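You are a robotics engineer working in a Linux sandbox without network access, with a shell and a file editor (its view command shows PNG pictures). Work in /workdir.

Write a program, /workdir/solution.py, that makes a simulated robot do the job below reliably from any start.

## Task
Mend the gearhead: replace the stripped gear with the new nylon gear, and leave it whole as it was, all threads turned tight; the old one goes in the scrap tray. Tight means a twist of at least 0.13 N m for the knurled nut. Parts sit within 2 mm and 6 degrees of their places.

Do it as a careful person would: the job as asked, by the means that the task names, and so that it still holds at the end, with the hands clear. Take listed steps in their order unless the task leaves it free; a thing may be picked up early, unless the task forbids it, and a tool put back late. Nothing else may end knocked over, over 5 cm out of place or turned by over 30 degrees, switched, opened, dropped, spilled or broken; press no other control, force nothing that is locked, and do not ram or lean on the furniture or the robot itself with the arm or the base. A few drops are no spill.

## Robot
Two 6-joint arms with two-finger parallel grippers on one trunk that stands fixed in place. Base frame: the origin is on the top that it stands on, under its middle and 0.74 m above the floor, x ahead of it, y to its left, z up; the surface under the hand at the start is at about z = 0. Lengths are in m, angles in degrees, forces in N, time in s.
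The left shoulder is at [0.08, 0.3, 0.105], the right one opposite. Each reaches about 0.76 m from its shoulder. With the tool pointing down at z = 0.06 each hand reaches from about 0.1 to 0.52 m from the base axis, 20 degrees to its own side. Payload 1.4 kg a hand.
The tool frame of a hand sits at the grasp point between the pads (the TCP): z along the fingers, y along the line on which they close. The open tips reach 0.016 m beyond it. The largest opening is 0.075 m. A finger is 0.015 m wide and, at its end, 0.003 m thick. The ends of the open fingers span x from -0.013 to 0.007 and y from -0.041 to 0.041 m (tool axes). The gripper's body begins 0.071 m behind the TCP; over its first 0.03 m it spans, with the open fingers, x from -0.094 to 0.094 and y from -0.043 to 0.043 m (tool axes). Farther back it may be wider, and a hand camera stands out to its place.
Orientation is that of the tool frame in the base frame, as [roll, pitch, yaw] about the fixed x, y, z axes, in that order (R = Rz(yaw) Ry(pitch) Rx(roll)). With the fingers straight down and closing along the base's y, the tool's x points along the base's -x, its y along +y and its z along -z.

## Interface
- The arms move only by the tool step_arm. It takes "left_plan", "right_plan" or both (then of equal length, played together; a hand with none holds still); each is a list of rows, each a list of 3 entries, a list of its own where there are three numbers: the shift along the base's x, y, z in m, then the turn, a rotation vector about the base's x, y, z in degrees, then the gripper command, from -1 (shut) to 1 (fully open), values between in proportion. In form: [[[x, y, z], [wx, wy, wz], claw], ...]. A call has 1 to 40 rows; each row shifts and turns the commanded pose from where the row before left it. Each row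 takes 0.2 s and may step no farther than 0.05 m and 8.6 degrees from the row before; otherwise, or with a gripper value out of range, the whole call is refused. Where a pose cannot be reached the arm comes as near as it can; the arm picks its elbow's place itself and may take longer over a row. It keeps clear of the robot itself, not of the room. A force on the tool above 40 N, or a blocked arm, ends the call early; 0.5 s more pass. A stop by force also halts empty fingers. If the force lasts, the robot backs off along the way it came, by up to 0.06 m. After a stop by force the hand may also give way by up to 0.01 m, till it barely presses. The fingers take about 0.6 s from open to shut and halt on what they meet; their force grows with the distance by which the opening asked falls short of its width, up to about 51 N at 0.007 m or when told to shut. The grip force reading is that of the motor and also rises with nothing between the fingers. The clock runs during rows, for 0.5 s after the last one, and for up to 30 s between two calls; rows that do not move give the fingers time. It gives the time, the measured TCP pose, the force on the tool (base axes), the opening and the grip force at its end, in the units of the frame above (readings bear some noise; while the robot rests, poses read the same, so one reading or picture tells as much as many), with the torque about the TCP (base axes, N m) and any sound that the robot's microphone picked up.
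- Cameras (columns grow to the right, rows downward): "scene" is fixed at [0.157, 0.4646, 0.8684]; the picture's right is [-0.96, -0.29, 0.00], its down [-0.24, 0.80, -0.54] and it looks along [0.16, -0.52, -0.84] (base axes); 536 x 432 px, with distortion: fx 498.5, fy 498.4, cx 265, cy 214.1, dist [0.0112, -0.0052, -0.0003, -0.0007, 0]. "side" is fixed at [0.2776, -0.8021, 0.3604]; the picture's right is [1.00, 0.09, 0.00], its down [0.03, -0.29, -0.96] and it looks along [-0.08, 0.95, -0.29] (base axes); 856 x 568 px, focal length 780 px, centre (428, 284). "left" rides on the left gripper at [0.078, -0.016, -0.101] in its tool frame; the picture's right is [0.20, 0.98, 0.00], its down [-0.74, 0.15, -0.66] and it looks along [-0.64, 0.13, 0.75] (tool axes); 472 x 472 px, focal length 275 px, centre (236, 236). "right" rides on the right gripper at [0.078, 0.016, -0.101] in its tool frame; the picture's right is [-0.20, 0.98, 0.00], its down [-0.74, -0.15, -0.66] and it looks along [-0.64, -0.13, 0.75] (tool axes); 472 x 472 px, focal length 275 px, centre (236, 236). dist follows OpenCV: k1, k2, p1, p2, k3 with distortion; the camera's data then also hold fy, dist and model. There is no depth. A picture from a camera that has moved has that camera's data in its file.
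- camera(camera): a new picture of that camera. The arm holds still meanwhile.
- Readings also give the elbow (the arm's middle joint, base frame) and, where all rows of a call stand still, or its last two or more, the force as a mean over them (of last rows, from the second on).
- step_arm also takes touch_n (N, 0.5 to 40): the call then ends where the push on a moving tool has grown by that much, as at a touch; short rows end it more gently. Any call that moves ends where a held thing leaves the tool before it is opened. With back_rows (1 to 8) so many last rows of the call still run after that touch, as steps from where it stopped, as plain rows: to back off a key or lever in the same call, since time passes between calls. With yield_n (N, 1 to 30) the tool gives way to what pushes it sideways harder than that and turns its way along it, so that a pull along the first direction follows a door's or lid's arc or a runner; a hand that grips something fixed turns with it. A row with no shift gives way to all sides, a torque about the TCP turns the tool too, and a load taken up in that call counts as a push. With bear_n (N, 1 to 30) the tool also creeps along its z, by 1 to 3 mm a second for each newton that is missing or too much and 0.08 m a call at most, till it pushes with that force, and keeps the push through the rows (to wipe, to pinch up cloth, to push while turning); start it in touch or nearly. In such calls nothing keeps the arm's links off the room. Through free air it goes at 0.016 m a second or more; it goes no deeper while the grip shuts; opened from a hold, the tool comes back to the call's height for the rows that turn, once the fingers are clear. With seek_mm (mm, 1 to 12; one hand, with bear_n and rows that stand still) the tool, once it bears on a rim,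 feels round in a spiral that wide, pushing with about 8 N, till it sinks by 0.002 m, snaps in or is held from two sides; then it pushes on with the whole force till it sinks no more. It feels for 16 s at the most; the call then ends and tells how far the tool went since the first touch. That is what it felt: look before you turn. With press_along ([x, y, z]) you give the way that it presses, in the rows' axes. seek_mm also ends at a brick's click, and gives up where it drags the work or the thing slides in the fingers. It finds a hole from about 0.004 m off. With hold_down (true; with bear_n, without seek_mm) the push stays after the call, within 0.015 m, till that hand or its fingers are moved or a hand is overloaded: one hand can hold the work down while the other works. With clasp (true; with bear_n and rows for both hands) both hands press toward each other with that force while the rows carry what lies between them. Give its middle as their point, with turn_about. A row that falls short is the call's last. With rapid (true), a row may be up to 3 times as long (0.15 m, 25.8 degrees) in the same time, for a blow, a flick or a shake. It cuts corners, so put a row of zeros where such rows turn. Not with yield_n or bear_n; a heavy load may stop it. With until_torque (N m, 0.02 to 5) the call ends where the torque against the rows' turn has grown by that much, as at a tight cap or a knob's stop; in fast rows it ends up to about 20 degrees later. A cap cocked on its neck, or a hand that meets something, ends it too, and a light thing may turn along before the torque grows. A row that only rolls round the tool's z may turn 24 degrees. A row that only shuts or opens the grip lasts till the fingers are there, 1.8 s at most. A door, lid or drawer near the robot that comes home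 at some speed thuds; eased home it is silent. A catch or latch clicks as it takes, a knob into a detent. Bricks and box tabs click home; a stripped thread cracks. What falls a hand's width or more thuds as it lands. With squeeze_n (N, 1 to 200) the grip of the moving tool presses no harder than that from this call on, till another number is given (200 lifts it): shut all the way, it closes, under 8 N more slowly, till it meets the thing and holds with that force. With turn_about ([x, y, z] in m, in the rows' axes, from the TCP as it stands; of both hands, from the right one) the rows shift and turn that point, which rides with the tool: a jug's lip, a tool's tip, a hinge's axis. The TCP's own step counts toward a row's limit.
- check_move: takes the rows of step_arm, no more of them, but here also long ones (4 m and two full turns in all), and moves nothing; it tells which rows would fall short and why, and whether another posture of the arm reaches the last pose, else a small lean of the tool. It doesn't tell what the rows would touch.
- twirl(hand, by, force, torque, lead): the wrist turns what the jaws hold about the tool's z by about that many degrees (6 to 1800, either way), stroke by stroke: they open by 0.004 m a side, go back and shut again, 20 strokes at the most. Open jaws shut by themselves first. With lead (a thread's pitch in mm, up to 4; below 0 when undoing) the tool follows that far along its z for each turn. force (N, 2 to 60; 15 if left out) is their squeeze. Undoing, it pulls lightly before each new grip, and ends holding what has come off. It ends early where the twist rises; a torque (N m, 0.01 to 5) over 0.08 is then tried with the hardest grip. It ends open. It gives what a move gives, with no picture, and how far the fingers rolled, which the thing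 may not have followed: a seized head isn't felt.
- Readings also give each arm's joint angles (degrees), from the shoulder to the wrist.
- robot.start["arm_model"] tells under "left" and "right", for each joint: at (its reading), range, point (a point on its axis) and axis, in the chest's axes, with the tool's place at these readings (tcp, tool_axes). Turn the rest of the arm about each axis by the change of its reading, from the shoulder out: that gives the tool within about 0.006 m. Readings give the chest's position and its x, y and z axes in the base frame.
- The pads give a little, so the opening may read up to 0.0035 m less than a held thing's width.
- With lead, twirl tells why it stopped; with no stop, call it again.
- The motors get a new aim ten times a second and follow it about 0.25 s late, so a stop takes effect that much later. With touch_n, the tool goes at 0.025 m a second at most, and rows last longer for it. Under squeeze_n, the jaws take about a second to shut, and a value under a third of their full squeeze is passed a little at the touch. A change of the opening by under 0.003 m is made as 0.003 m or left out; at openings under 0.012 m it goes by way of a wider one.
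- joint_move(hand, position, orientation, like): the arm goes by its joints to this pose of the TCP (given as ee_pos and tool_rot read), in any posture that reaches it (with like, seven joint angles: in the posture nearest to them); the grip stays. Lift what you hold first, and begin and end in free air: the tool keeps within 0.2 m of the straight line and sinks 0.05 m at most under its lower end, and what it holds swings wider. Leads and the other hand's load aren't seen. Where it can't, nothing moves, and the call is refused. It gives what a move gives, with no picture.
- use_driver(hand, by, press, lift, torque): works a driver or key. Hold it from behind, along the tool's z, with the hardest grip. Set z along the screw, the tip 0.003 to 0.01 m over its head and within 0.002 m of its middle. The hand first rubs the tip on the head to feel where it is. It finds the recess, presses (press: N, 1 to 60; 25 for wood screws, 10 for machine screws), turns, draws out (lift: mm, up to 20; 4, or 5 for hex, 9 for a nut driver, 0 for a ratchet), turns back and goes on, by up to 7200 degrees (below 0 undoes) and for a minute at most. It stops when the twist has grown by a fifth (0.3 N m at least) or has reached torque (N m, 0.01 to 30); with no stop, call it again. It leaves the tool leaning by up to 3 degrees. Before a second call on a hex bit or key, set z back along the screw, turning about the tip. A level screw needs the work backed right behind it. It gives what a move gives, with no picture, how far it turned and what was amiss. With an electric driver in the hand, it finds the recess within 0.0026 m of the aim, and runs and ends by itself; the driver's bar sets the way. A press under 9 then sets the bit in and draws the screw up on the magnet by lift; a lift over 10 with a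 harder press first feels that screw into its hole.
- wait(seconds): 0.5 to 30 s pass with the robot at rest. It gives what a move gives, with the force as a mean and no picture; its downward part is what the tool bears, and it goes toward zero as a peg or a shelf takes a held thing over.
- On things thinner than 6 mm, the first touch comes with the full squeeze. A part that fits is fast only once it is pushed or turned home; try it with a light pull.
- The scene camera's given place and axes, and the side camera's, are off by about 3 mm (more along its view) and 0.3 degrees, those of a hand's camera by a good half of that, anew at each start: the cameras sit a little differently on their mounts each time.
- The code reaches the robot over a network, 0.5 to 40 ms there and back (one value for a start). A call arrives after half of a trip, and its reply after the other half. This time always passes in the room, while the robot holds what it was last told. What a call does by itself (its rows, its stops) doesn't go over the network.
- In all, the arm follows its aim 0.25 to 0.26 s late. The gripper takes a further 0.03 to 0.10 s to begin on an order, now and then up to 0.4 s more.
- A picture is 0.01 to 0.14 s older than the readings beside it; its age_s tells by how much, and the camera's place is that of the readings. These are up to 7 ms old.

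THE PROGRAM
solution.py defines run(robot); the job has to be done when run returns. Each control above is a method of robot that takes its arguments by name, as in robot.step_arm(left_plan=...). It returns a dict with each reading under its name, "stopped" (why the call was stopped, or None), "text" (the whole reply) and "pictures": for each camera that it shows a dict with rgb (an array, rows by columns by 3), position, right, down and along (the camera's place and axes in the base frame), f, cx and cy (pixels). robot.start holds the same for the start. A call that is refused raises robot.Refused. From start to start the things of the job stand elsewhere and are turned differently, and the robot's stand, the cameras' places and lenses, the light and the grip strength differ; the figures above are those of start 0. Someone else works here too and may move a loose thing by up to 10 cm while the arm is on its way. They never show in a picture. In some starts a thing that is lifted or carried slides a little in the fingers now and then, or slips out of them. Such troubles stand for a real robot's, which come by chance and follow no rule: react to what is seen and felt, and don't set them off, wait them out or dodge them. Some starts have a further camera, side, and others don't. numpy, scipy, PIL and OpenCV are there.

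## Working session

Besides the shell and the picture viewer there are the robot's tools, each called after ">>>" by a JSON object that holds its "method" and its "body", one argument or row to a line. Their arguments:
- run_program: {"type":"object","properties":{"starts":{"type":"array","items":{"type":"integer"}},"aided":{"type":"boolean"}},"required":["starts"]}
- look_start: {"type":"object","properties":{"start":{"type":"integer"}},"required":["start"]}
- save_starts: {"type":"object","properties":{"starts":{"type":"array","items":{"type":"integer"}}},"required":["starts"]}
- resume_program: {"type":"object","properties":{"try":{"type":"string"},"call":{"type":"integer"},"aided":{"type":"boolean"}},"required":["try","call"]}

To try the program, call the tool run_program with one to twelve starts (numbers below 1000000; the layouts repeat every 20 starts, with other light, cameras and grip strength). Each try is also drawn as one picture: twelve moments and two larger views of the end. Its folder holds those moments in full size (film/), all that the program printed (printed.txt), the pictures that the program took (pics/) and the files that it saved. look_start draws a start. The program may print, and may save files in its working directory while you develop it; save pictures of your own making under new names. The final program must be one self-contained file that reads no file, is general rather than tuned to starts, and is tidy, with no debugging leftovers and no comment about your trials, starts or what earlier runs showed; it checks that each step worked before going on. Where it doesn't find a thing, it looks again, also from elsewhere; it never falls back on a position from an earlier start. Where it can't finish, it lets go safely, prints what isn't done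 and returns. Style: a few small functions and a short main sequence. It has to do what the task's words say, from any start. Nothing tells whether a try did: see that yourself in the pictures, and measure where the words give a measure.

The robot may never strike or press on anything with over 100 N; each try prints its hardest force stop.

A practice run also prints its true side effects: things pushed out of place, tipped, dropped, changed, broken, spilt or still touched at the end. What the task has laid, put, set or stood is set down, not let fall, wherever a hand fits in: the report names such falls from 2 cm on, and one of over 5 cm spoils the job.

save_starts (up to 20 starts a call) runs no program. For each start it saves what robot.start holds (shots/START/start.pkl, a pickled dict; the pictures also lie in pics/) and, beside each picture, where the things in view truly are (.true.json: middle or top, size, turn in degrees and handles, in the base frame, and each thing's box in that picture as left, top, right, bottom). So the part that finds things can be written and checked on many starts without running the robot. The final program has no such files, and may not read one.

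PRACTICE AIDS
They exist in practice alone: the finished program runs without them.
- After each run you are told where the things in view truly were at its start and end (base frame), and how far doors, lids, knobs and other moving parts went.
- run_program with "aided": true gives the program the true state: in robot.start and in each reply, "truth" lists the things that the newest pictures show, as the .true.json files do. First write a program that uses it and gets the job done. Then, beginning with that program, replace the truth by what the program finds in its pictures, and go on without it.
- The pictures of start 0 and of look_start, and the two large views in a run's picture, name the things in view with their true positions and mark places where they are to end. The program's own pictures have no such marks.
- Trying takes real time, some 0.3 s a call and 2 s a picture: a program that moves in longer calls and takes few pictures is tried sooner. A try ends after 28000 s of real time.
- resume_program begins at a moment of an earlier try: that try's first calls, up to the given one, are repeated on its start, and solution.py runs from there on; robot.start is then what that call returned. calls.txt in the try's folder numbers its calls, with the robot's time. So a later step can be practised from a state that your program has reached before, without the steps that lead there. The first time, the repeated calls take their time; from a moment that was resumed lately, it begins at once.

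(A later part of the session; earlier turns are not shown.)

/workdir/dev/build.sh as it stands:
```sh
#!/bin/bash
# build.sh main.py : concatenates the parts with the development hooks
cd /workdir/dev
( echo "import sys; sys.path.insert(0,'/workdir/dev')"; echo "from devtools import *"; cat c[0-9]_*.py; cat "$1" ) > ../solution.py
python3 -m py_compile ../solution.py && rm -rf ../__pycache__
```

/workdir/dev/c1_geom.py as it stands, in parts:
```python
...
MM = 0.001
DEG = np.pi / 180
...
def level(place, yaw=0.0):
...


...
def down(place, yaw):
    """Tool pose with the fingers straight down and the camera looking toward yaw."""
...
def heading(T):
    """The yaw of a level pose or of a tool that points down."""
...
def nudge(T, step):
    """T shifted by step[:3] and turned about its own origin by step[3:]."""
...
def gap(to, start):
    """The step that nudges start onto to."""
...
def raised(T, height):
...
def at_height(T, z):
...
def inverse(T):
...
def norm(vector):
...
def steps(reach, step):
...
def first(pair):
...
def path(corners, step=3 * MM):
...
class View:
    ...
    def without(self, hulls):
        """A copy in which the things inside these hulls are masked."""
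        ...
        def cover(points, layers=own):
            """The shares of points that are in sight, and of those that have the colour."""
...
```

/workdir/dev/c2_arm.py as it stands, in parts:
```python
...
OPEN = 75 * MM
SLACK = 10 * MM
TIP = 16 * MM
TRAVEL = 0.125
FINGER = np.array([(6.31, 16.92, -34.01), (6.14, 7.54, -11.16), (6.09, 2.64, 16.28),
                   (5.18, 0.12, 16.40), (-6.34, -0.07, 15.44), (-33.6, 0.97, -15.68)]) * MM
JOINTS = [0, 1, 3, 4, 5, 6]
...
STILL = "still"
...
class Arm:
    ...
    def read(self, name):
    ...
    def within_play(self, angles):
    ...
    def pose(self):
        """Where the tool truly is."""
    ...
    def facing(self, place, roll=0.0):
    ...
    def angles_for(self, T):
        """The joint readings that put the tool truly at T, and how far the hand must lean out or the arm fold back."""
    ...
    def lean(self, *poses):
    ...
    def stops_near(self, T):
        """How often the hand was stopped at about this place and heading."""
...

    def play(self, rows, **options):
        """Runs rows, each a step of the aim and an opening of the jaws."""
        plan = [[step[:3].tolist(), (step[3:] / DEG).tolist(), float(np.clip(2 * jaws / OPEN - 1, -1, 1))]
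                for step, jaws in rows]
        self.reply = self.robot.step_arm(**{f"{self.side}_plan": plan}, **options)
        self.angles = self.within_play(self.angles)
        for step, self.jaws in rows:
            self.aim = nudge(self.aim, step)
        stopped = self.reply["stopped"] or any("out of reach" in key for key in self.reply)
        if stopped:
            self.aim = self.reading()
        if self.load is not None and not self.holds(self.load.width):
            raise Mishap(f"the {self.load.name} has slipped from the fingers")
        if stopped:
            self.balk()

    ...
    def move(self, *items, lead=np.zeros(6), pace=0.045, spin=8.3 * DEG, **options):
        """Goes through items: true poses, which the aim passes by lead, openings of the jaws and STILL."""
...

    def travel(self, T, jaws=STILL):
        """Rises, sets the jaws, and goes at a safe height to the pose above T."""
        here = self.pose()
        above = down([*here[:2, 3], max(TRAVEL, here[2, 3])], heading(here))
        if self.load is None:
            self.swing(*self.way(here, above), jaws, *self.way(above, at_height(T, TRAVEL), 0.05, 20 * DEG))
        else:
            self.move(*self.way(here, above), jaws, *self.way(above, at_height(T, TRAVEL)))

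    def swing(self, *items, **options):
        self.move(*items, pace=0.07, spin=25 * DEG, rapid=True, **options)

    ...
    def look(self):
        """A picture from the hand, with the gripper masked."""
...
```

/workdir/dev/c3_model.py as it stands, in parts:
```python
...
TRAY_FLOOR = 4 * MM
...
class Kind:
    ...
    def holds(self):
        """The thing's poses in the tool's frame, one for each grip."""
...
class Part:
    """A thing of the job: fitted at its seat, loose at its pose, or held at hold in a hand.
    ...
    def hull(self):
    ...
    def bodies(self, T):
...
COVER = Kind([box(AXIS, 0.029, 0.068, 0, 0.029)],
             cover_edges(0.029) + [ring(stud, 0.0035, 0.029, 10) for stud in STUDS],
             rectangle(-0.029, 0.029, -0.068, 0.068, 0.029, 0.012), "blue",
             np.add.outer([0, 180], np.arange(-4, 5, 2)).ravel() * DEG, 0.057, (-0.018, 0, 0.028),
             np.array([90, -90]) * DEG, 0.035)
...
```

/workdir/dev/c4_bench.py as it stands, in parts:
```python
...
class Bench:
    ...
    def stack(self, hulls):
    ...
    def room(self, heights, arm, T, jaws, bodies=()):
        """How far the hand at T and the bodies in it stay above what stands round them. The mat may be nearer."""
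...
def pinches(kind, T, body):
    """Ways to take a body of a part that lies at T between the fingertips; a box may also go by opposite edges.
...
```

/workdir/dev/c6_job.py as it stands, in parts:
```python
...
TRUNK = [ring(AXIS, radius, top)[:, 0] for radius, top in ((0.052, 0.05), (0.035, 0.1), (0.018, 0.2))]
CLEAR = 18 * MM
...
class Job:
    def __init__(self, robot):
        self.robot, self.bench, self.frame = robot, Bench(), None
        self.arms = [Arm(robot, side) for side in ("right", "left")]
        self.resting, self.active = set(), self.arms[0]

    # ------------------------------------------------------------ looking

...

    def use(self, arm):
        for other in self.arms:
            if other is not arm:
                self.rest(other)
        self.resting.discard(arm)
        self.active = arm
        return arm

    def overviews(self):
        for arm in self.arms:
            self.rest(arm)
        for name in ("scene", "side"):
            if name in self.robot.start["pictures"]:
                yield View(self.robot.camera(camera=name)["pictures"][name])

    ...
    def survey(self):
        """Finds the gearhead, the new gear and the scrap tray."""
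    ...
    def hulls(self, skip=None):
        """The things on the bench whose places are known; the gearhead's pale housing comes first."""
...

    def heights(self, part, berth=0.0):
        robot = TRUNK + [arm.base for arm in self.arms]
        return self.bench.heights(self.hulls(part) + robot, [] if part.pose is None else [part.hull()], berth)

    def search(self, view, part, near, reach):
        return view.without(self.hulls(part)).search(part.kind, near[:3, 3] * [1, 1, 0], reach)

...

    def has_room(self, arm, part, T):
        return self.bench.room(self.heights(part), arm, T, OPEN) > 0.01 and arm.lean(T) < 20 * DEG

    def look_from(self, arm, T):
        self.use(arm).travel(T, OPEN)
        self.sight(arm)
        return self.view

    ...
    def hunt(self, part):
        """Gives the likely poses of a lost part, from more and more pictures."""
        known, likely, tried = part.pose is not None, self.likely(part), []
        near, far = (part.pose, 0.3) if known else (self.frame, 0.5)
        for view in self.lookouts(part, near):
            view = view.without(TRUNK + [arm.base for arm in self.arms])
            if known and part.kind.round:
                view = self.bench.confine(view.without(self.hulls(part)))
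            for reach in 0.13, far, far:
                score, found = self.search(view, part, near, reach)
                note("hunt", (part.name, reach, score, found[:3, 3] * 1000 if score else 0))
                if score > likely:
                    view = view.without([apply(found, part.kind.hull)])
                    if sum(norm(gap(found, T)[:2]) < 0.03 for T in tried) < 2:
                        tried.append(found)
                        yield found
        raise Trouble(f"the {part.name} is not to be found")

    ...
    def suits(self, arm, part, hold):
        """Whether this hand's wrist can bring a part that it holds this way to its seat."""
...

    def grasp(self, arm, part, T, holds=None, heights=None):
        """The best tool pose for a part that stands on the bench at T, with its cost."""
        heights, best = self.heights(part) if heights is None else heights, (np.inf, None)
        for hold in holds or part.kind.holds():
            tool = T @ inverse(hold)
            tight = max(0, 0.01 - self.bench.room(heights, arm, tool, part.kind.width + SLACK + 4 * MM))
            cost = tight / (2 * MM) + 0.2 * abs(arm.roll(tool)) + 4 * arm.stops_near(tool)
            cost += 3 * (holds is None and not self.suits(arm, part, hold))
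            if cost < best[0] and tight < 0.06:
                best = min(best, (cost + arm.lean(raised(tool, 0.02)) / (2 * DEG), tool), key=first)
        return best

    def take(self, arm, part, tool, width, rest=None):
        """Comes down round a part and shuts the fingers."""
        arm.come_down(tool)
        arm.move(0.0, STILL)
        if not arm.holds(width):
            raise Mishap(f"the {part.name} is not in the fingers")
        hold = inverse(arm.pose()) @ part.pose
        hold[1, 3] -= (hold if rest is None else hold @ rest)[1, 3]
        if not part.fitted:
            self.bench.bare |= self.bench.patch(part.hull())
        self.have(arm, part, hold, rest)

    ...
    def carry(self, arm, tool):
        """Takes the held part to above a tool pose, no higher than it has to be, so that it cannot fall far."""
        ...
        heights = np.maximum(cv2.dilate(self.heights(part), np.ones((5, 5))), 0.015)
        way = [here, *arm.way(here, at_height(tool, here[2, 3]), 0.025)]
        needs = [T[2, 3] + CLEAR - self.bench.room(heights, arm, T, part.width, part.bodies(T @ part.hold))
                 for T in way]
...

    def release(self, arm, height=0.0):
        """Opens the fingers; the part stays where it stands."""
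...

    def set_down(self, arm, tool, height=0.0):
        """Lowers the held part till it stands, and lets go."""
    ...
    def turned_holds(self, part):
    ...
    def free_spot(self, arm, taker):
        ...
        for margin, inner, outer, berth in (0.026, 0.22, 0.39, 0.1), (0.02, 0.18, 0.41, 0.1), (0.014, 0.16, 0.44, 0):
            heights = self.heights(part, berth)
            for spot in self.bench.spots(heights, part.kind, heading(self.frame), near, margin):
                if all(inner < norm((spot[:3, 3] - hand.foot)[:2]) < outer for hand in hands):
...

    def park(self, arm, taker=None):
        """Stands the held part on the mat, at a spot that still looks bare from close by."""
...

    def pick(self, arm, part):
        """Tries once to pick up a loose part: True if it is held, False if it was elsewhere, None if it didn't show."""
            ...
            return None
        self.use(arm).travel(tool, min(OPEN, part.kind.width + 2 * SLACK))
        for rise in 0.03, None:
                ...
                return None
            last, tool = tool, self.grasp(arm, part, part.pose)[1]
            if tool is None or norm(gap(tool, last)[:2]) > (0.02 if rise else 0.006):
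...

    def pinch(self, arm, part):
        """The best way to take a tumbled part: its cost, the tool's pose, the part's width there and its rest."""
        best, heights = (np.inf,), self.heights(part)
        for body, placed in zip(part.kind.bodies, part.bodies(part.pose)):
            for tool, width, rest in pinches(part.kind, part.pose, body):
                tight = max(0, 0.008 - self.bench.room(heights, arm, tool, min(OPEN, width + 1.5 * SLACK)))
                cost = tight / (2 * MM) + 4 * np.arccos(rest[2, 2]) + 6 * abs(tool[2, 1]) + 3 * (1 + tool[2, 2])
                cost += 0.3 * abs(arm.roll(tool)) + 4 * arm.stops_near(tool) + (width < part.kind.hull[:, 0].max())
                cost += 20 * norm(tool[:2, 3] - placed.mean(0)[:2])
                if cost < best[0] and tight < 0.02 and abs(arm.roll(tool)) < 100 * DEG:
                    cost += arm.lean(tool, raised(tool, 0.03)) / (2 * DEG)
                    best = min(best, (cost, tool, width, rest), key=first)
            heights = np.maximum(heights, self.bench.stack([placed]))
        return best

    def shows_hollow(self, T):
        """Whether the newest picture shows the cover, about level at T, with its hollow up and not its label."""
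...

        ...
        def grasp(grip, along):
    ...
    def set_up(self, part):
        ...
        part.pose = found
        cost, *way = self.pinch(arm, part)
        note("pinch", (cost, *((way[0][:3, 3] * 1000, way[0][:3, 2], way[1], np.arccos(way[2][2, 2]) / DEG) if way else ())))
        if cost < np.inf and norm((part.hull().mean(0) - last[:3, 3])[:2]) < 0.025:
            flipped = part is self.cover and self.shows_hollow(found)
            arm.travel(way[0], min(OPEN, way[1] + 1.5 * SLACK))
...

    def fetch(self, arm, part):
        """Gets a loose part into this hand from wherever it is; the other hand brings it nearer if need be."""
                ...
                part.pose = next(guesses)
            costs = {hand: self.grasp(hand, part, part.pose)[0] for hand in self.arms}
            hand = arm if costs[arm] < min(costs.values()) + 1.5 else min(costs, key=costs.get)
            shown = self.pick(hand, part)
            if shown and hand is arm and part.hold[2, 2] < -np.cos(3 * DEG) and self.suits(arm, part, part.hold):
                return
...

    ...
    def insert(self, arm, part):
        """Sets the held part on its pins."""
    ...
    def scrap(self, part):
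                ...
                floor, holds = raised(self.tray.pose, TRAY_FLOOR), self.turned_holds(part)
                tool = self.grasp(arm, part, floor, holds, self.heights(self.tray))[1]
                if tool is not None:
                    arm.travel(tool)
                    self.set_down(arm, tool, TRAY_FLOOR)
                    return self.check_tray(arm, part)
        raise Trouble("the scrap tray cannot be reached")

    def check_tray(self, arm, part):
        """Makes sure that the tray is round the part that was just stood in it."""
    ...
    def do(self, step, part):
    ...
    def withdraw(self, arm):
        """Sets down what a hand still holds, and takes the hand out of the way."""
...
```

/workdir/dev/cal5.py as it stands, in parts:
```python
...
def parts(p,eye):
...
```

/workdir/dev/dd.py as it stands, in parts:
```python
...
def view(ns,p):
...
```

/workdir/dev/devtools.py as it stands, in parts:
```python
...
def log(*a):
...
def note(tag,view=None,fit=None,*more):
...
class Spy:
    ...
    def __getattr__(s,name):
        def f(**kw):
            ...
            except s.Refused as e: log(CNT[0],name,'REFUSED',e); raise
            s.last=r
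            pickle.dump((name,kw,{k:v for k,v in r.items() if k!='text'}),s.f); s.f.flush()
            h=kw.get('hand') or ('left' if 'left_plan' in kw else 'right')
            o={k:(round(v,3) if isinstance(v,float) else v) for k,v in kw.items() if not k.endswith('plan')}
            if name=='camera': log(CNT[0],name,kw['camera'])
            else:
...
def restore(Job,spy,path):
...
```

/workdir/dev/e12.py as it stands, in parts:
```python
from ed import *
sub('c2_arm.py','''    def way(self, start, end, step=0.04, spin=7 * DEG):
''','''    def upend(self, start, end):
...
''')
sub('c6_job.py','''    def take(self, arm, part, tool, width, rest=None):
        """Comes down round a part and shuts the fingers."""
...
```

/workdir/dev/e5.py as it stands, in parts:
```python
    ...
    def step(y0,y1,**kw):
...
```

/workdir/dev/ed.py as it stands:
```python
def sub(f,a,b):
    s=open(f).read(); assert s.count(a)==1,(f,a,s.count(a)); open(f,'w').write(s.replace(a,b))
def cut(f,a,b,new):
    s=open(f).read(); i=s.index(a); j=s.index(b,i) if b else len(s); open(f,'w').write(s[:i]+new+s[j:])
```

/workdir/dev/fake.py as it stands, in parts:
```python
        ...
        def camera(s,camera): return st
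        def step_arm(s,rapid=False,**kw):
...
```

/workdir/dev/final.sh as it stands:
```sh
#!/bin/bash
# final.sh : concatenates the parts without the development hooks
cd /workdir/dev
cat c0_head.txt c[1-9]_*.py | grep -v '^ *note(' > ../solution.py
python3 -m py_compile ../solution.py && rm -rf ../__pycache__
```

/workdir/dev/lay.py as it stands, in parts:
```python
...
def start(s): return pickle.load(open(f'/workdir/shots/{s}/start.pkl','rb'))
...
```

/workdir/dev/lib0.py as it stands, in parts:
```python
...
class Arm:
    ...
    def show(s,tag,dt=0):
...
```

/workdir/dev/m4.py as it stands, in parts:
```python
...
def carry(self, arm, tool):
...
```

```bash
cd /workdir; grep -n "checkpoint 07" -A14 runs/039_start224/log.txt | cut -c1-170; grep -n "# spot" runs/039_start224/log.txt | cut -c1-100; grep -l "meet the robot" runs/*/log.txt
cat > dev/r1.py <<'E'
import sys,os,time; sys.path.insert(0,'/workdir/dev')
import numpy as np,devtools
from devtools import restore
os.makedirs('/tmp/r1',exist_ok=True); os.chdir('/tmp/r1')
ns={}; exec(''.join(open('/workdir/dev/old/v10/'+f).read() for f in sorted(os.listdir('/workdir/dev/old/v10')) if f[0]=='c'),ns); ns['note']=lambda *a:None
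globals().update({k:v for k,v in ns.items() if k[:2]!='__'})
class R: pass
job=restore(Job,R(),'039_start224/cp07'); arm=job.arms[0]; g=job.new_gear
print(g.pose[:3,3],job.cover.pose[:3,3])
for shift in (0,):
    H=job.heights(g)
    for hold in g.kind.holds():
        t=time.time(); c,tool=job.grasp(arm,g,g.pose,[hold],H); tool=g.pose@inverse(hold)
        print('roll %4.0f cost %.2f'%(arm.roll(tool)/DEG,c),'room above',job.has_room(arm,g,at_height(tool,TRAVEL)),'%.3f'%job.bench.room(H,arm,at_height(tool,TRAVEL),OPEN),'%.3f'%job.bench.room(H,arm,tool,.0335),'t %.3f'%(time.time()-t))
place=at_height(g.pose,TRAVEL)[:3,3]; inward=(arm.foot-place)*[1,1,0]/norm((arm.foot-place)[:2])
for roll in steps(101*DEG,50*DEG):
    print(roll/DEG,[job.has_room(arm,g,arm.facing(place+b*inward,roll)) for b in (0,.04,-.04,.08,.12)])
t=time.time(); [arm.lean(tool) for _ in range(20)]; print((time.time()-t)/20)
E
python3 dev/r1.py
```

```text
522:=== checkpoint 07 after call 317
523-===== put on new gear
524-318 step l n12 d[-292.1 -206.5    2.9] w[  -3.8    0.5 -184.6] g75.0  -> t458/1168 [ 91.8 135.4 123.6] F [0.9, -0.8, -0.3] Mz 0.02 o74.6 gf0 
525-319 camera left
526-  # locate share 0.00 n 0 [0. 0. 0. 0. 0. 0.]  0
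527-  # at [-190.67  104.58  123.75]
528-320 step l n6 d[  12.9 -159.3    2.9] w[ 0.1 -1.4 50. ] g75.0  -> t460/1171 [107.2 -12.1 131.2] F [-0.7, 4.7, -1.6] Mz -0.03 o74.6 gf0 
529-321 camera left
530-  # locate share 0.87 n 46 [ 1.9  0.3  0.1  2.7 -0.3  5.7]  52
531-  # at [-172.09  -43.47  127.85]
532-322 step l n5 d[-1.9  0.5  0.6] w[ 0.3 -1.4 49.9] g75.0  -> t461/1174 [101.9 -24.6 129.8] F [-0.3, 4.7, -1.9] Mz 0.0 o74.6 gf0 
533-323 camera left
534-  # locate share 0.86 n 154 [-1.8 -0.7 -0.6 -2.5  0.5 -0.4]  154
535-  # at [-179.29  -56.97  126.08]
536-324 step l n5 d[-6.7 80.2 -1.3] w[ 0.5 -1.4 50.1] g75.0  -> t463/1177 [ 95.   53.3 127.6] F [0.2, -2.7, 1.9] Mz 0.01 o74.6 gf0 
113:  # spot [ 204. -120.    0.] 0 23
195:  # spot [ 252. -128.   -0.] 0 23
280:  # spot [236. 160.   0.] 0 23
362:  # spot [188. 120.   0.] 0 21
399:  # spot [164. -16.   0.] 0 525
435:  # spot [ 252. -184.   -0.] 0 103
470:  # spot [92. 72.  0.] 0 91
567:  # spot [292.   176.     7.06] 0 91
605:  # spot [92. 72.  0.] 0 93
runs/014_start57/log.txt
runs/018_start129/log.txt
runs/019_start3/log.txt
runs/021_start106/log.txt
runs/021_start107/log.txt
runs/022_start114/log.txt
runs/023_start133/log.txt
runs/031_start166/log.txt
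[0.089 0.    0.   ] [ 0.164 -0.015  0.   ]
roll  -69 cost inf room above True 0.012 -0.090 t 0.010
roll  -39 cost inf room above False 0.008 -0.094 t 0.007
roll   -9 cost 15.53 room above False -0.019 -0.021 t 0.009
roll   21 cost 19.57 room above False -0.035 -0.029 t 0.009
roll   51 cost inf room above False -0.051 -0.137 t 0.008
roll   81 cost inf room above False -0.035 -0.137 t 0.008
roll  111 cost inf room above False -0.035 -0.137 t 0.008
roll  141 cost inf room above False -0.051 -0.145 t 0.008
roll  171 cost inf room above False -0.035 -0.029 t 0.010
roll -159 cost inf room above False -0.019 -0.021 t 0.010
roll -129 cost inf room above False 0.008 -0.094 t 0.008
roll  -99 cost inf room above True 0.012 -0.090 t 0.010
-100.0 [True, True, True, True, True]
-50.0 [np.False_, True, True, True, True]
0.0 [np.False_, np.False_, True, np.False_, np.False_]
50.0 [np.False_, np.False_, True, np.False_, True]
100.0 [np.False_, np.False_, np.False_, np.False_, np.True_]
0.0008334159851074219
```

```bash
cd /workdir/dev; python3 - <<'E'
from ed import *
f='c2_arm.py'
cut(f,'    def play(self, rows, **options):','        self.angles = self.within_play(self.angles)\n        for step','''    def plan(self, rows):
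        """The robot's form of rows, each a step of the aim and an opening of the jaws."""
        return {f"{self.side}_plan": [[step[:3].tolist(), (step[3:] / DEG).tolist(),
                                       float(np.clip(2 * jaws / OPEN - 1, -1, 1))] for step, jaws in rows]}

    def allows(self, *poses):
        """Whether the hand can go through true poses without the robot's own body being in its way."""
        poses = poses[::-(len(poses) // 40 + 1)][::-1]
        if any(self.angles_for(T)[0] is None for T in poses):
            return False
        aims = [self.aim, *map(self.aim_for, poses)]
        reply = self.robot.check_move(**self.plan([(gap(b, a), self.jaws) for a, b in zip(aims, aims[1:])]))
        return not any("fall short" in key for key in reply)

    def play(self, rows, **options):
        self.reply = self.robot.step_arm(**self.plan(rows), **options)
''')
cut(f,'    def travel(self, T, jaws=STILL):','    def swing(','''    def ways(self, start, end, *pace):
        """The straight way from start to end, and one on which the wrist rolls only well ahead of the robot."""
        ahead = [self.facing([max(T[0, 3], AHEAD), *T[1:3, 3]], self.roll(T)) for T in (start, end)]
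        legs = zip([start, *ahead], [*ahead, end])
        return self.way(start, end, *pace), [T for leg in legs for T in self.way(*leg, *pace)]

    def routes(self, T):
        """The way up to a safe height, and the ways from there to the pose above T."""
        here = self.pose()
        above = down([*here[:2, 3], max(TRAVEL, here[2, 3])], heading(here))
        pace = (0.05, 20 * DEG) if self.load is None else ()
        return self.way(here, above), self.ways(above, at_height(T, TRAVEL), *pace)

    def reaches(self, T):
        """Whether the hand can travel to above T and come down there, with a little to spare toward the robot."""
        rise, ways = self.routes(T)
        return any(self.allows(*rise, *way, T, pose([-0.005, 0, 0]) @ T) for way in ways)

    def travel(self, T, jaws=STILL):
        """Rises, sets the jaws, and goes at a safe height to the pose above T."""
        rise, (straight, around) = self.routes(T)
        way = straight if self.allows(*rise, *straight) else around
        (self.swing if self.load is None else self.move)(*rise, jaws, *way)

''')
sub(f,'TRAVEL = 0.125\n','TRAVEL = 0.125\nAHEAD = 0.23\n')

f='c6_job.py'
sub(f,'''        self.resting, self.active = set(), self.arms[0]
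''','''        self.resting, self.active = set(), self.arms[0]
        self.body = TRUNK + [arm.base for arm in self.arms]
''')
cut(f,'    def use(self, arm):','    def overviews','''    def make_way(self, arm):
        for other in self.arms:
            if other is not arm:
                self.rest(other)
        return arm

    def use(self, arm):
        self.active = self.make_way(arm)
        self.resting.discard(arm)
        return arm

''')
cut(f,'    def heights(self, part, berth=0.0):','    def search(','''    def heights(self, part, berth=0.0):
        """How high things stand round a part. Of the robot only the feet count; it keeps clear of the rest itself."""
        feet = [np.minimum(hull, [1, 1, 0.05]) for hull in self.body]
        return self.bench.heights(self.hulls(part) + feet, [] if part.pose is None else [part.hull()], berth)

''')
cut(f,'    def has_room(self','    def look_from','''    def has_room(self, arm, part, T):
        """Whether a hand has room at a safe height above T, and can get to T from where it is."""
        above = at_height(T, TRAVEL)
        return (self.bench.room(self.heights(part), arm, above, OPEN) > 0.01 and arm.lean(above) < 20 * DEG
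                and self.make_way(arm).reaches(T))

''')
sub(f,'view = view.without(TRUNK + [arm.base for arm in self.arms])','view = view.without(self.body)')
cut(f,'    def grasp(self, arm, part, T','    def take(self','''    def grasps(self, arm, part, T, holds=None, heights=None):
        """The tool poses for a part that stands on the bench at T, each after its cost; the best come first."""
        heights, found = self.heights(part) if heights is None else heights, []
        for hold in holds or part.kind.holds():
            tool = T @ inverse(hold)
            tight = max(0, 0.01 - self.bench.room(heights, arm, tool, part.kind.width + SLACK + 4 * MM))
            cost = tight / (2 * MM) + 0.2 * abs(arm.roll(tool)) + 4 * arm.stops_near(tool)
            cost += 3 * (holds is None and not self.suits(arm, part, hold)) + arm.lean(raised(tool, 0.02)) / (2 * DEG)
            if cost < np.inf and tight < 0.06:
                found.append((cost, tool))
        return sorted(found, key=first)

    def grasp(self, *how):
        """The best of the grasps, or an endless cost."""
        return min(self.grasps(*how), key=first, default=(np.inf, None))

    def choose(self, part, *hands):
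        """Which of these hands is to take a loose part, and in which tool pose; the first one is preferred."""
        options = [(cost + 1.5 * rank, hand, tool) for rank, hand in enumerate(hands)
                   for cost, tool in self.grasps(hand, part, part.pose)]
        return next(((hand, tool) for _, hand, tool in sorted(options, key=first)
                     if self.has_room(hand, part, tool)), (None, None))

''')
cut(f,'        way = [here, *arm.way(here, at_height(tool','    def release(','''        for way in arm.ways(here, at_height(tool, here[2, 3]), 0.025):
            way = [here, *way]
            needs = [T[2, 3] + CLEAR - self.bench.room(heights, arm, T, part.width, part.bodies(T @ part.hold))
                     for T in way]
            needs = [min(max(needs[:k + 2]), max(needs[max(k - 1, 0):]), TRAVEL + 0.02) for k in range(len(way))]
            note("carry", (np.array(needs) * 1000,))
            way = list(map(at_height, way, needs))
            if arm.allows(*way):
                break
        arm.move(*way, pace=0.035)

''')
sub(f,'''            heights = self.heights(part, berth)
''','''            heights = np.maximum(self.heights(part, berth), self.bench.stack(self.body))
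''')
cut(f,'    def pick(self, arm, part):','        self.use(arm).travel(tool, min(OPEN, part.kind.width + 2','''    def pick(self, arm, part, tool):
        """Tries once to pick up a loose part: True if it is held, False if it was elsewhere, None if it didn't show."""
''')
sub(f,'last, tool = tool, self.grasp(arm, part, part.pose)[1]','last, tool = tool, self.choose(part, arm)[1]')
cut(f,'    def pinch(self, arm, part):','    def shows_hollow','''    def pinch(self, arm, part):
        """The best way to take a tumbled part, or None: the tool's pose, the part's width there and its rest."""
        options, heights = [], self.heights(part)
        for body, placed in zip(part.kind.bodies, part.bodies(part.pose)):
            for tool, width, rest in pinches(part.kind, part.pose, body):
                tight = max(0, 0.008 - self.bench.room(heights, arm, tool, min(OPEN, width + 1.5 * SLACK)))
                cost = tight / (2 * MM) + 4 * np.arccos(rest[2, 2]) + 6 * abs(tool[2, 1]) + 3 * (1 + tool[2, 2])
                cost += 0.3 * abs(arm.roll(tool)) + 4 * arm.stops_near(tool) + (width < part.kind.hull[:, 0].max())
                cost += 20 * norm(tool[:2, 3] - placed.mean(0)[:2])
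                if tight < 0.02 and abs(arm.roll(tool)) < 100 * DEG:
                    options.append((cost + arm.lean(tool, raised(tool, 0.03)) / (2 * DEG), tool, width, rest))
            heights = np.maximum(heights, self.bench.stack([placed]))
        options = sorted((option for option in options if option[0] < np.inf), key=first)
        return next((way for _, *way in options if arm.reaches(way[0])), None)

''')
cut(f,'        cost, *way = self.pinch(arm, part)','            flipped = part is','''        way = self.pinch(arm, part) if norm((part.hull().mean(0) - last[:3, 3])[:2]) < 0.025 else None
        note("pinch", (way[0][:3, 3] * 1000, way[0][:3, 2], way[1], np.arccos(way[2][2, 2]) / DEG) if way else ())
        if way is not None:
''')
cut(f,'            costs = {hand: self.grasp(hand','            if shown and hand is arm','''            hand, tool = self.choose(part, *sorted(self.arms, key=lambda hand: hand is not arm))
            shown = None if hand is None else self.pick(hand, part, tool)
''')
sub(f,'''                tool = self.grasp(arm, part, floor, holds, self.heights(self.tray))[1]
                if tool is not None:
                    arm.travel(tool)
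                    self.set_down(arm, tool, TRAY_FLOOR)
                    return self.check_tray(arm, part)
''','''                for _, tool in self.grasps(arm, part, floor, holds, self.heights(self.tray)):
                    if arm.reaches(tool):
                        arm.travel(tool)
                        self.set_down(arm, tool, TRAY_FLOOR)
                        return self.check_tray(arm, part)
''')
s=open('devtools.py').read()
s=s.replace("            if name=='camera': log(","            if name=='check_move':\n                if 'short' in r['text']: log(CNT[0],'check',h[0],len(kw[h+'_plan']),r['text'][28:130])\n            elif name=='camera': log(")
s=s.replace("            s.last=r\n","            if name!='check_move': s.last=r\n")
open('devtools.py','w').write(s)
E
cat m3.py | tail -22; cat lay.py | head -30; cat fake.py
```

```text
        rows = rows[:k] + [(step, wide) for step, _ in rows[k:k + 1]] + [(np.zeros(6), wide)]
        log('@@@@@ injected drop of', self.load.name)
    return _play(self, rows, **options)
def carry(self, arm, tool):
    for entry in DROP['plan']:
        if entry[0] == DROP['step']:
            DROP['plan'].remove(entry); DROP['share'] = entry[1]; break
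    return _carry(self, arm, tool)
def do(self, step, part):
    DROP['step'] = 0 if DROP['step'] is None else DROP['step'] + 1
    return _do(self, step, part)
Arm.play, Job.carry, Job.do = play, carry, do
# steps: 0-3 nuts off, 4 cover off, 5 output off, 6 old gear, 7 new gear, 8 output on, 9 cover on, 10-13 nuts on
PLANS = {156: [(4, .35), (9, .7)], 157: [(4, .45), (8, .7)], 158: [(4, .55), (9, .95)], 159: [(5, .35), (9, .8)], 160: [(4, .15), (9, .5)],
         161: [(4, .7), (8, .85)], 162: [(4, .3), (9, .6)], 163: [(5, .5), (9, .9)], 164: [(4, .4), (7, .7)], 165: [(4, .5), (9, .75)],
         166: [(4, .2), (8, .5)], 167: [(4, .6), (9, .4)]}
def run(robot):
    key = np.array(robot.start['pictures']['scene']['position'])
    for s, plan in PLANS.items():
        if norm(np.array(lay.start(s)['pictures']['scene']['position']) - key) < 1e-6:
            DROP['plan'] = list(plan); log('plan', s, plan)
    _run(Spy(robot))
import pickle,json,glob,numpy as np
def truth(s):
    T={}
    for f in glob.glob(f'/workdir/shots/{s}/pics/*.true.json'):
        j=json.load(open(f)); j=j['things'] if isinstance(j,dict) and 'things' in j else j
        for t in j:
            T[t['name']]=t
    return T
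def start(s): return pickle.load(open(f'/workdir/shots/{s}/start.pkl','rb'))
if __name__=='__main__':
    for s in range(20):
        T=truth(s); g=np.array(T['gearhead cover']['centre'][:2]); n=np.array(T['new nylon gear']['centre'][:2]); t=np.array(T['scrap tray']['centre'][:2]); l=T['gearhead leaflet']
        rr=lambda p:'%.2f/%.2f'%(np.hypot(*(p-[.06,.3])),np.hypot(*(p-[.06,-.3])))
        print(s,'G',g,rr(g),'new',n,'rel',((n-g)*1000).round(),rr(n),'tray',t,int(T['scrap tray']['yaw']),rr(t),'leaf',np.round(np.array(l['centre'][:2])-g,2),int(l['yaw']))
"""kinematic stand-in: checks row limits and reach for all layouts"""
import sys,os,copy,time; sys.path.insert(0,'/workdir/dev')
import numpy as np,cv2,lay,devtools,off
from scipy.spatial.transform import Rotation as Ro
os.makedirs('/tmp/off',exist_ok=True); os.chdir('/tmp/off')
src=open('/workdir/solution.py').read(); ims=[]
for s in map(int,sys.argv[1:]) if sys.argv[1:] else range(20):
    ns={}; exec(compile(src,'/workdir/solution.py','exec'),ns); st=lay.start(s); J={}
    ns['Spy']=lambda r,*a:r; ns['note']=lambda *a:None
    oi=ns['Job'].__init__
    def ini(self,r): oi(self,r); J['job']=self
    ns['Job'].__init__=ini
    def loc(self,*a): self.fixes+=1; return True
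    ns['Arm'].locate=loc; ns['Arm'].find_mount=lambda s:True
    def sight(self,arm):
        arm.fixes+=1; self.taken=np.zeros_like(self.bench.bare); R.pics+=1; self.view=ns['View'](st['pictures']['scene'])
        return True
    ns['Job'].sight=sight; ns['Job'].check_hold=lambda *a:None; ns['Job'].measure=lambda s,p,n,r:n
    def hunt(self,p):
        n={'new gear':'new nylon gear'}.get(p.name,p.name); T=lay.truth(s); print('HUNT',n,end=' '); yield ns['level']([*T[n]['centre'][:2],0],np.radians(T[n]['yaw']))
    ns['Job'].hunt=hunt; ns['Job'].spot=lambda s,p:True; ns['Arm'].holds=lambda s,k:True
    ns['checkpoint']=lambda *a:None; ns['log']=lambda *a:None
    osv=ns['Job'].survey
    def sv(self):
        osv(self); T=lay.truth(s)
        for p,n in((self.tray,'scrap tray'),(self.new_gear,'new nylon gear')):
            if p.pose is None: p.pose=ns['level']([*T[n]['centre'][:2],0],np.radians(T[n]['yaw']))
    ns['Job'].survey=sv
    def pull(self):
        f=sys._getframe(1); return f.f_code.co_name=='undo' and f.f_locals['self'].turned>2060*np.pi/180
    ns['Arm'].pull=pull
    ot=ns['Wrench'].turn
    def tn(self,r): ot(self,r); return max(0,self.turned-2060*np.pi/180)*.065
    ns['Wrench'].turn=tn
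    osd=ns['Job'].set_down; leans=[]
    def sd(self,arm,tool,h=0.):
        leans.append('%s:%s%.0f'%(arm.load.name[:3],arm.side[0],arm.lean(tool)*57.3)); osd(self,arm,tool,h)
    ns['Job'].set_down=sd
    ol=ns['Job'].line_up
    def lu(self,arm,seat):
        leans.append('>%s:%s%.0f'%(arm.load.name[:3],arm.side[0],arm.lean(ns['raised'](seat,arm.load.kind.entry+.003)@np.linalg.inv(arm.load.hold))*57.3)); ol(self,arm,seat)
    ns['Job'].line_up=lu
    class R:
        start=st; cur=dict(st); t=0; pics=0; lean=0; track=[]
        class Refused(Exception): pass
        def camera(s,camera): return st
        def step_arm(s,rapid=False,**kw):
            for side in('left','right'):
                pl=kw.get(side+'_plan')
                if pl is None: continue
                assert 1<=len(pl)<=40
                p=np.array(R.cur[side+'_ee_pos']); M=Ro.from_euler('xyz',R.cur[side+'_tool_rot'],True)
                for d,w,g in pl:
                    k=3 if rapid else 1
                    assert np.linalg.norm(d)<=.05*k and np.linalg.norm(w)<=8.6*k and -1<=g<=1
                    p=p+d; M=Ro.from_rotvec(w,degrees=True)*M; R.t+=.2; R.track.append(p)
                    R.lean=max(R.lean,np.degrees(np.arccos(min(1,-M.as_matrix()[2,2]))))
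                R.t+=.5; R.cur=dict(R.cur); R.cur[side+'_ee_pos']=p.tolist(); R.cur[side+'_tool_rot']=M.as_euler('xyz',True).tolist()
                R.cur['stopped']=None; o=(g+1)*.0375
                if o<.005:
                    f=sys._getframe(1); o=.0175
                    while f:
                        if 'cover' in f.f_code.co_name: o=.057
                        f=f.f_back
                R.cur[side+'_opening']=o
            return R.cur
    t=time.time(); print(s,end=' '); ns['run'](R()); job=J['job']
    print('sim %.0f pics %d lean %.0f cpu %.1f'%(R.t,R.pics,R.lean,time.time()-t),*leans)
    H=job.bench.heights(job.hulls(),[]); im=cv2.applyColorMap(np.uint8(np.clip(H/.08,0,1)*255),cv2.COLORMAP_VIRIDIS)
    for c in job.bench.cells(np.array(R.track)): im[c[1],c[0]]=(0,0,255)
    im=cv2.resize(im[40:260,20:170].transpose(1,0,2)[::-1,::-1],None,fx=1.7,fy=1.7,interpolation=cv2.INTER_NEAREST); cv2.putText(im,str(s),(5,20),0,.7,(0,0,0),2); ims.append(np.pad(im,((0,4),(0,4),(0,0))))
off.tile(ims,'/workdir/pics/z1.png')
```

```bash
cd /workdir; ls shots | sort -n | tr '\n' ' '; cat > dev/m6.py <<'E'


# development only: puts the new gear at awkward places, and fetches it from there
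import lay
CASES = {104: 'cover', 110: None, 111: (.164, -.272), 131: (.15, -.32), 106: (.125, -.225), 124: (.076, 0), 130: (.03, .068),
         144: (.04, -.065), 114: (.145, -.29, 25), 150: 'stuck', 107: (.16, .29), 109: (.06, .05)}
def stuck(job):
    arm = job.use(job.arms[0]); place = np.array([.089, 0, TRAVEL]); inward = np.array([-.096, -.995, 0])
    def raw(T):
        try: arm.swing(*arm.way(arm.pose(), T, 0.05, 20 * DEG))
        except Mishap as m: log('MISHAP', m)
    for k in range(4):
        raw(arm.facing(place + .12 * inward, 100 * DEG)); raw(arm.facing(place + [0, -.04, -.04, .04][k] * inward, [100, 50, 50, 50][k] * DEG))
        for j in range(3):
            try: arm.move(OPEN)
            except Mishap as m: log('MISHAP in a still row', m)
def run(robot):
    key = np.array(robot.start['pictures']['scene']['position'])
    case = next(c for s, c in CASES.items() if norm(np.array(lay.start(s)['pictures']['scene']['position']) - key) < 1e-6)
    job = Job(Spy(robot)); job.survey(); gear, right = job.new_gear, job.arms[0]
    log('case', case)
    if case == 'stuck': stuck(job)
    if case == 'cover':
        job.parts.append(Part('ghost', COVER, level((.164, -.016, 0))))
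    def place(part):
        arm = job.arms[int(case[1] > 0.02)]; job.fetch(arm, part); was = part.gripped, job.start_pose
        centre = min([np.zeros(3), arm.foot * [1, 1, 0]], key=lambda c: norm(c[:2] - case[:2])); out = np.r_[case[:2], 0] - centre
        for k in range(20):
            spot = level(np.r_[case[:2], 0] + out / norm(out) * k * .004)
            tools = [t for _, t in job.grasps(arm, part, spot, job.turned_holds(part))]
            if len(case) > 2: tools = [raised(nudge(t, [0, 0, 0, 0, case[2] * DEG, 0]), .008) for t in tools]
            tool = next((t for t in tools if arm.reaches(t)), None)
            if tool is not None: break
        log('placing at', spot[:3, 3], 'roll', arm.roll(tool) / DEG)
        job.carry(arm, tool); job.set_down(arm, tool); job.rest(arm); arm.look()
        if norm(gap(part.pose, job.start_pose)[:2]) < .1: part.pose = job.start_pose
    def bring(part):
        job.fetch(right, part); job.carry(right, right.facing(job.frame[:3, 3] + [0, 0, .1])); job.park(right)
    job.start_pose = gear.pose
    try:
        if isinstance(case, tuple): job.do(place, gear)
        if case != 'stuck': job.do(bring, gear)
        print('DONE', case)
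    except Trouble as t: log('TROUBLE', t); print('TROUBLE', t)
    for arm in job.arms: job.withdraw(arm)
E
python3 - <<'E'
s=open('/workdir/dev/fake.py').read()
s=s.replace("        def camera(s,camera): return st\n","        def camera(s,camera): return st\n        def check_move(s,**kw):\n            assert 1<=len(list(kw.values())[0])<=40\n            return {}\n")
open('/workdir/dev/fake.py','w').write(s)
E
bash dev/final.sh; python3 dev/unused.py; python3 dev/fake.py 4 11; bash dev/build.sh m6.py; nproc
```

```text
0 1 2 3 4 5 6 7 8 9 10 11 12 13 14 15 16 17 18 19 100 101 102 103 104 105 106 107 108 109 110 111 112 113 114 115 116 117 118 119 120 121 122 123 124 125 126 127 128 129 130 131 132 133 134 135 136 137 138 139 140 141 142 143 144 145 146 147 148 149 150 151 152 153 154 155 156 157 158 159 160 161 162 163 164 165 166 167 attrs never read {}
def unused run
longest line 120 0
longest defs [(26, 'search'), (26, 'locate'), (25, 'gearhead_shape'), (23, 'scrap'), (21, 'set_up'), (20, 'fetch'), (20, '__init__'), (18, 'tighten')]
4 sim 751 pics 65 lean 1 cpu 14.6 nut:r0 nut:r0 nut:l0 nut:l0 cov:r0 out:r0 str:r0 str:l0 >new:r0 >out:r0 >cov:r0 >nut:r0 >nut:r0 >nut:l0 >nut:l0
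11 sim 760 pics 65 lean 5 cpu 17.4 nut:r0 nut:r0 nut:r0 nut:r0 cov:r0 out:r0 str:r0 str:l0 >new:r0 >out:r0 >cov:r0 >nut:r4 >nut:r0 >nut:r0 >nut:r0
2
```

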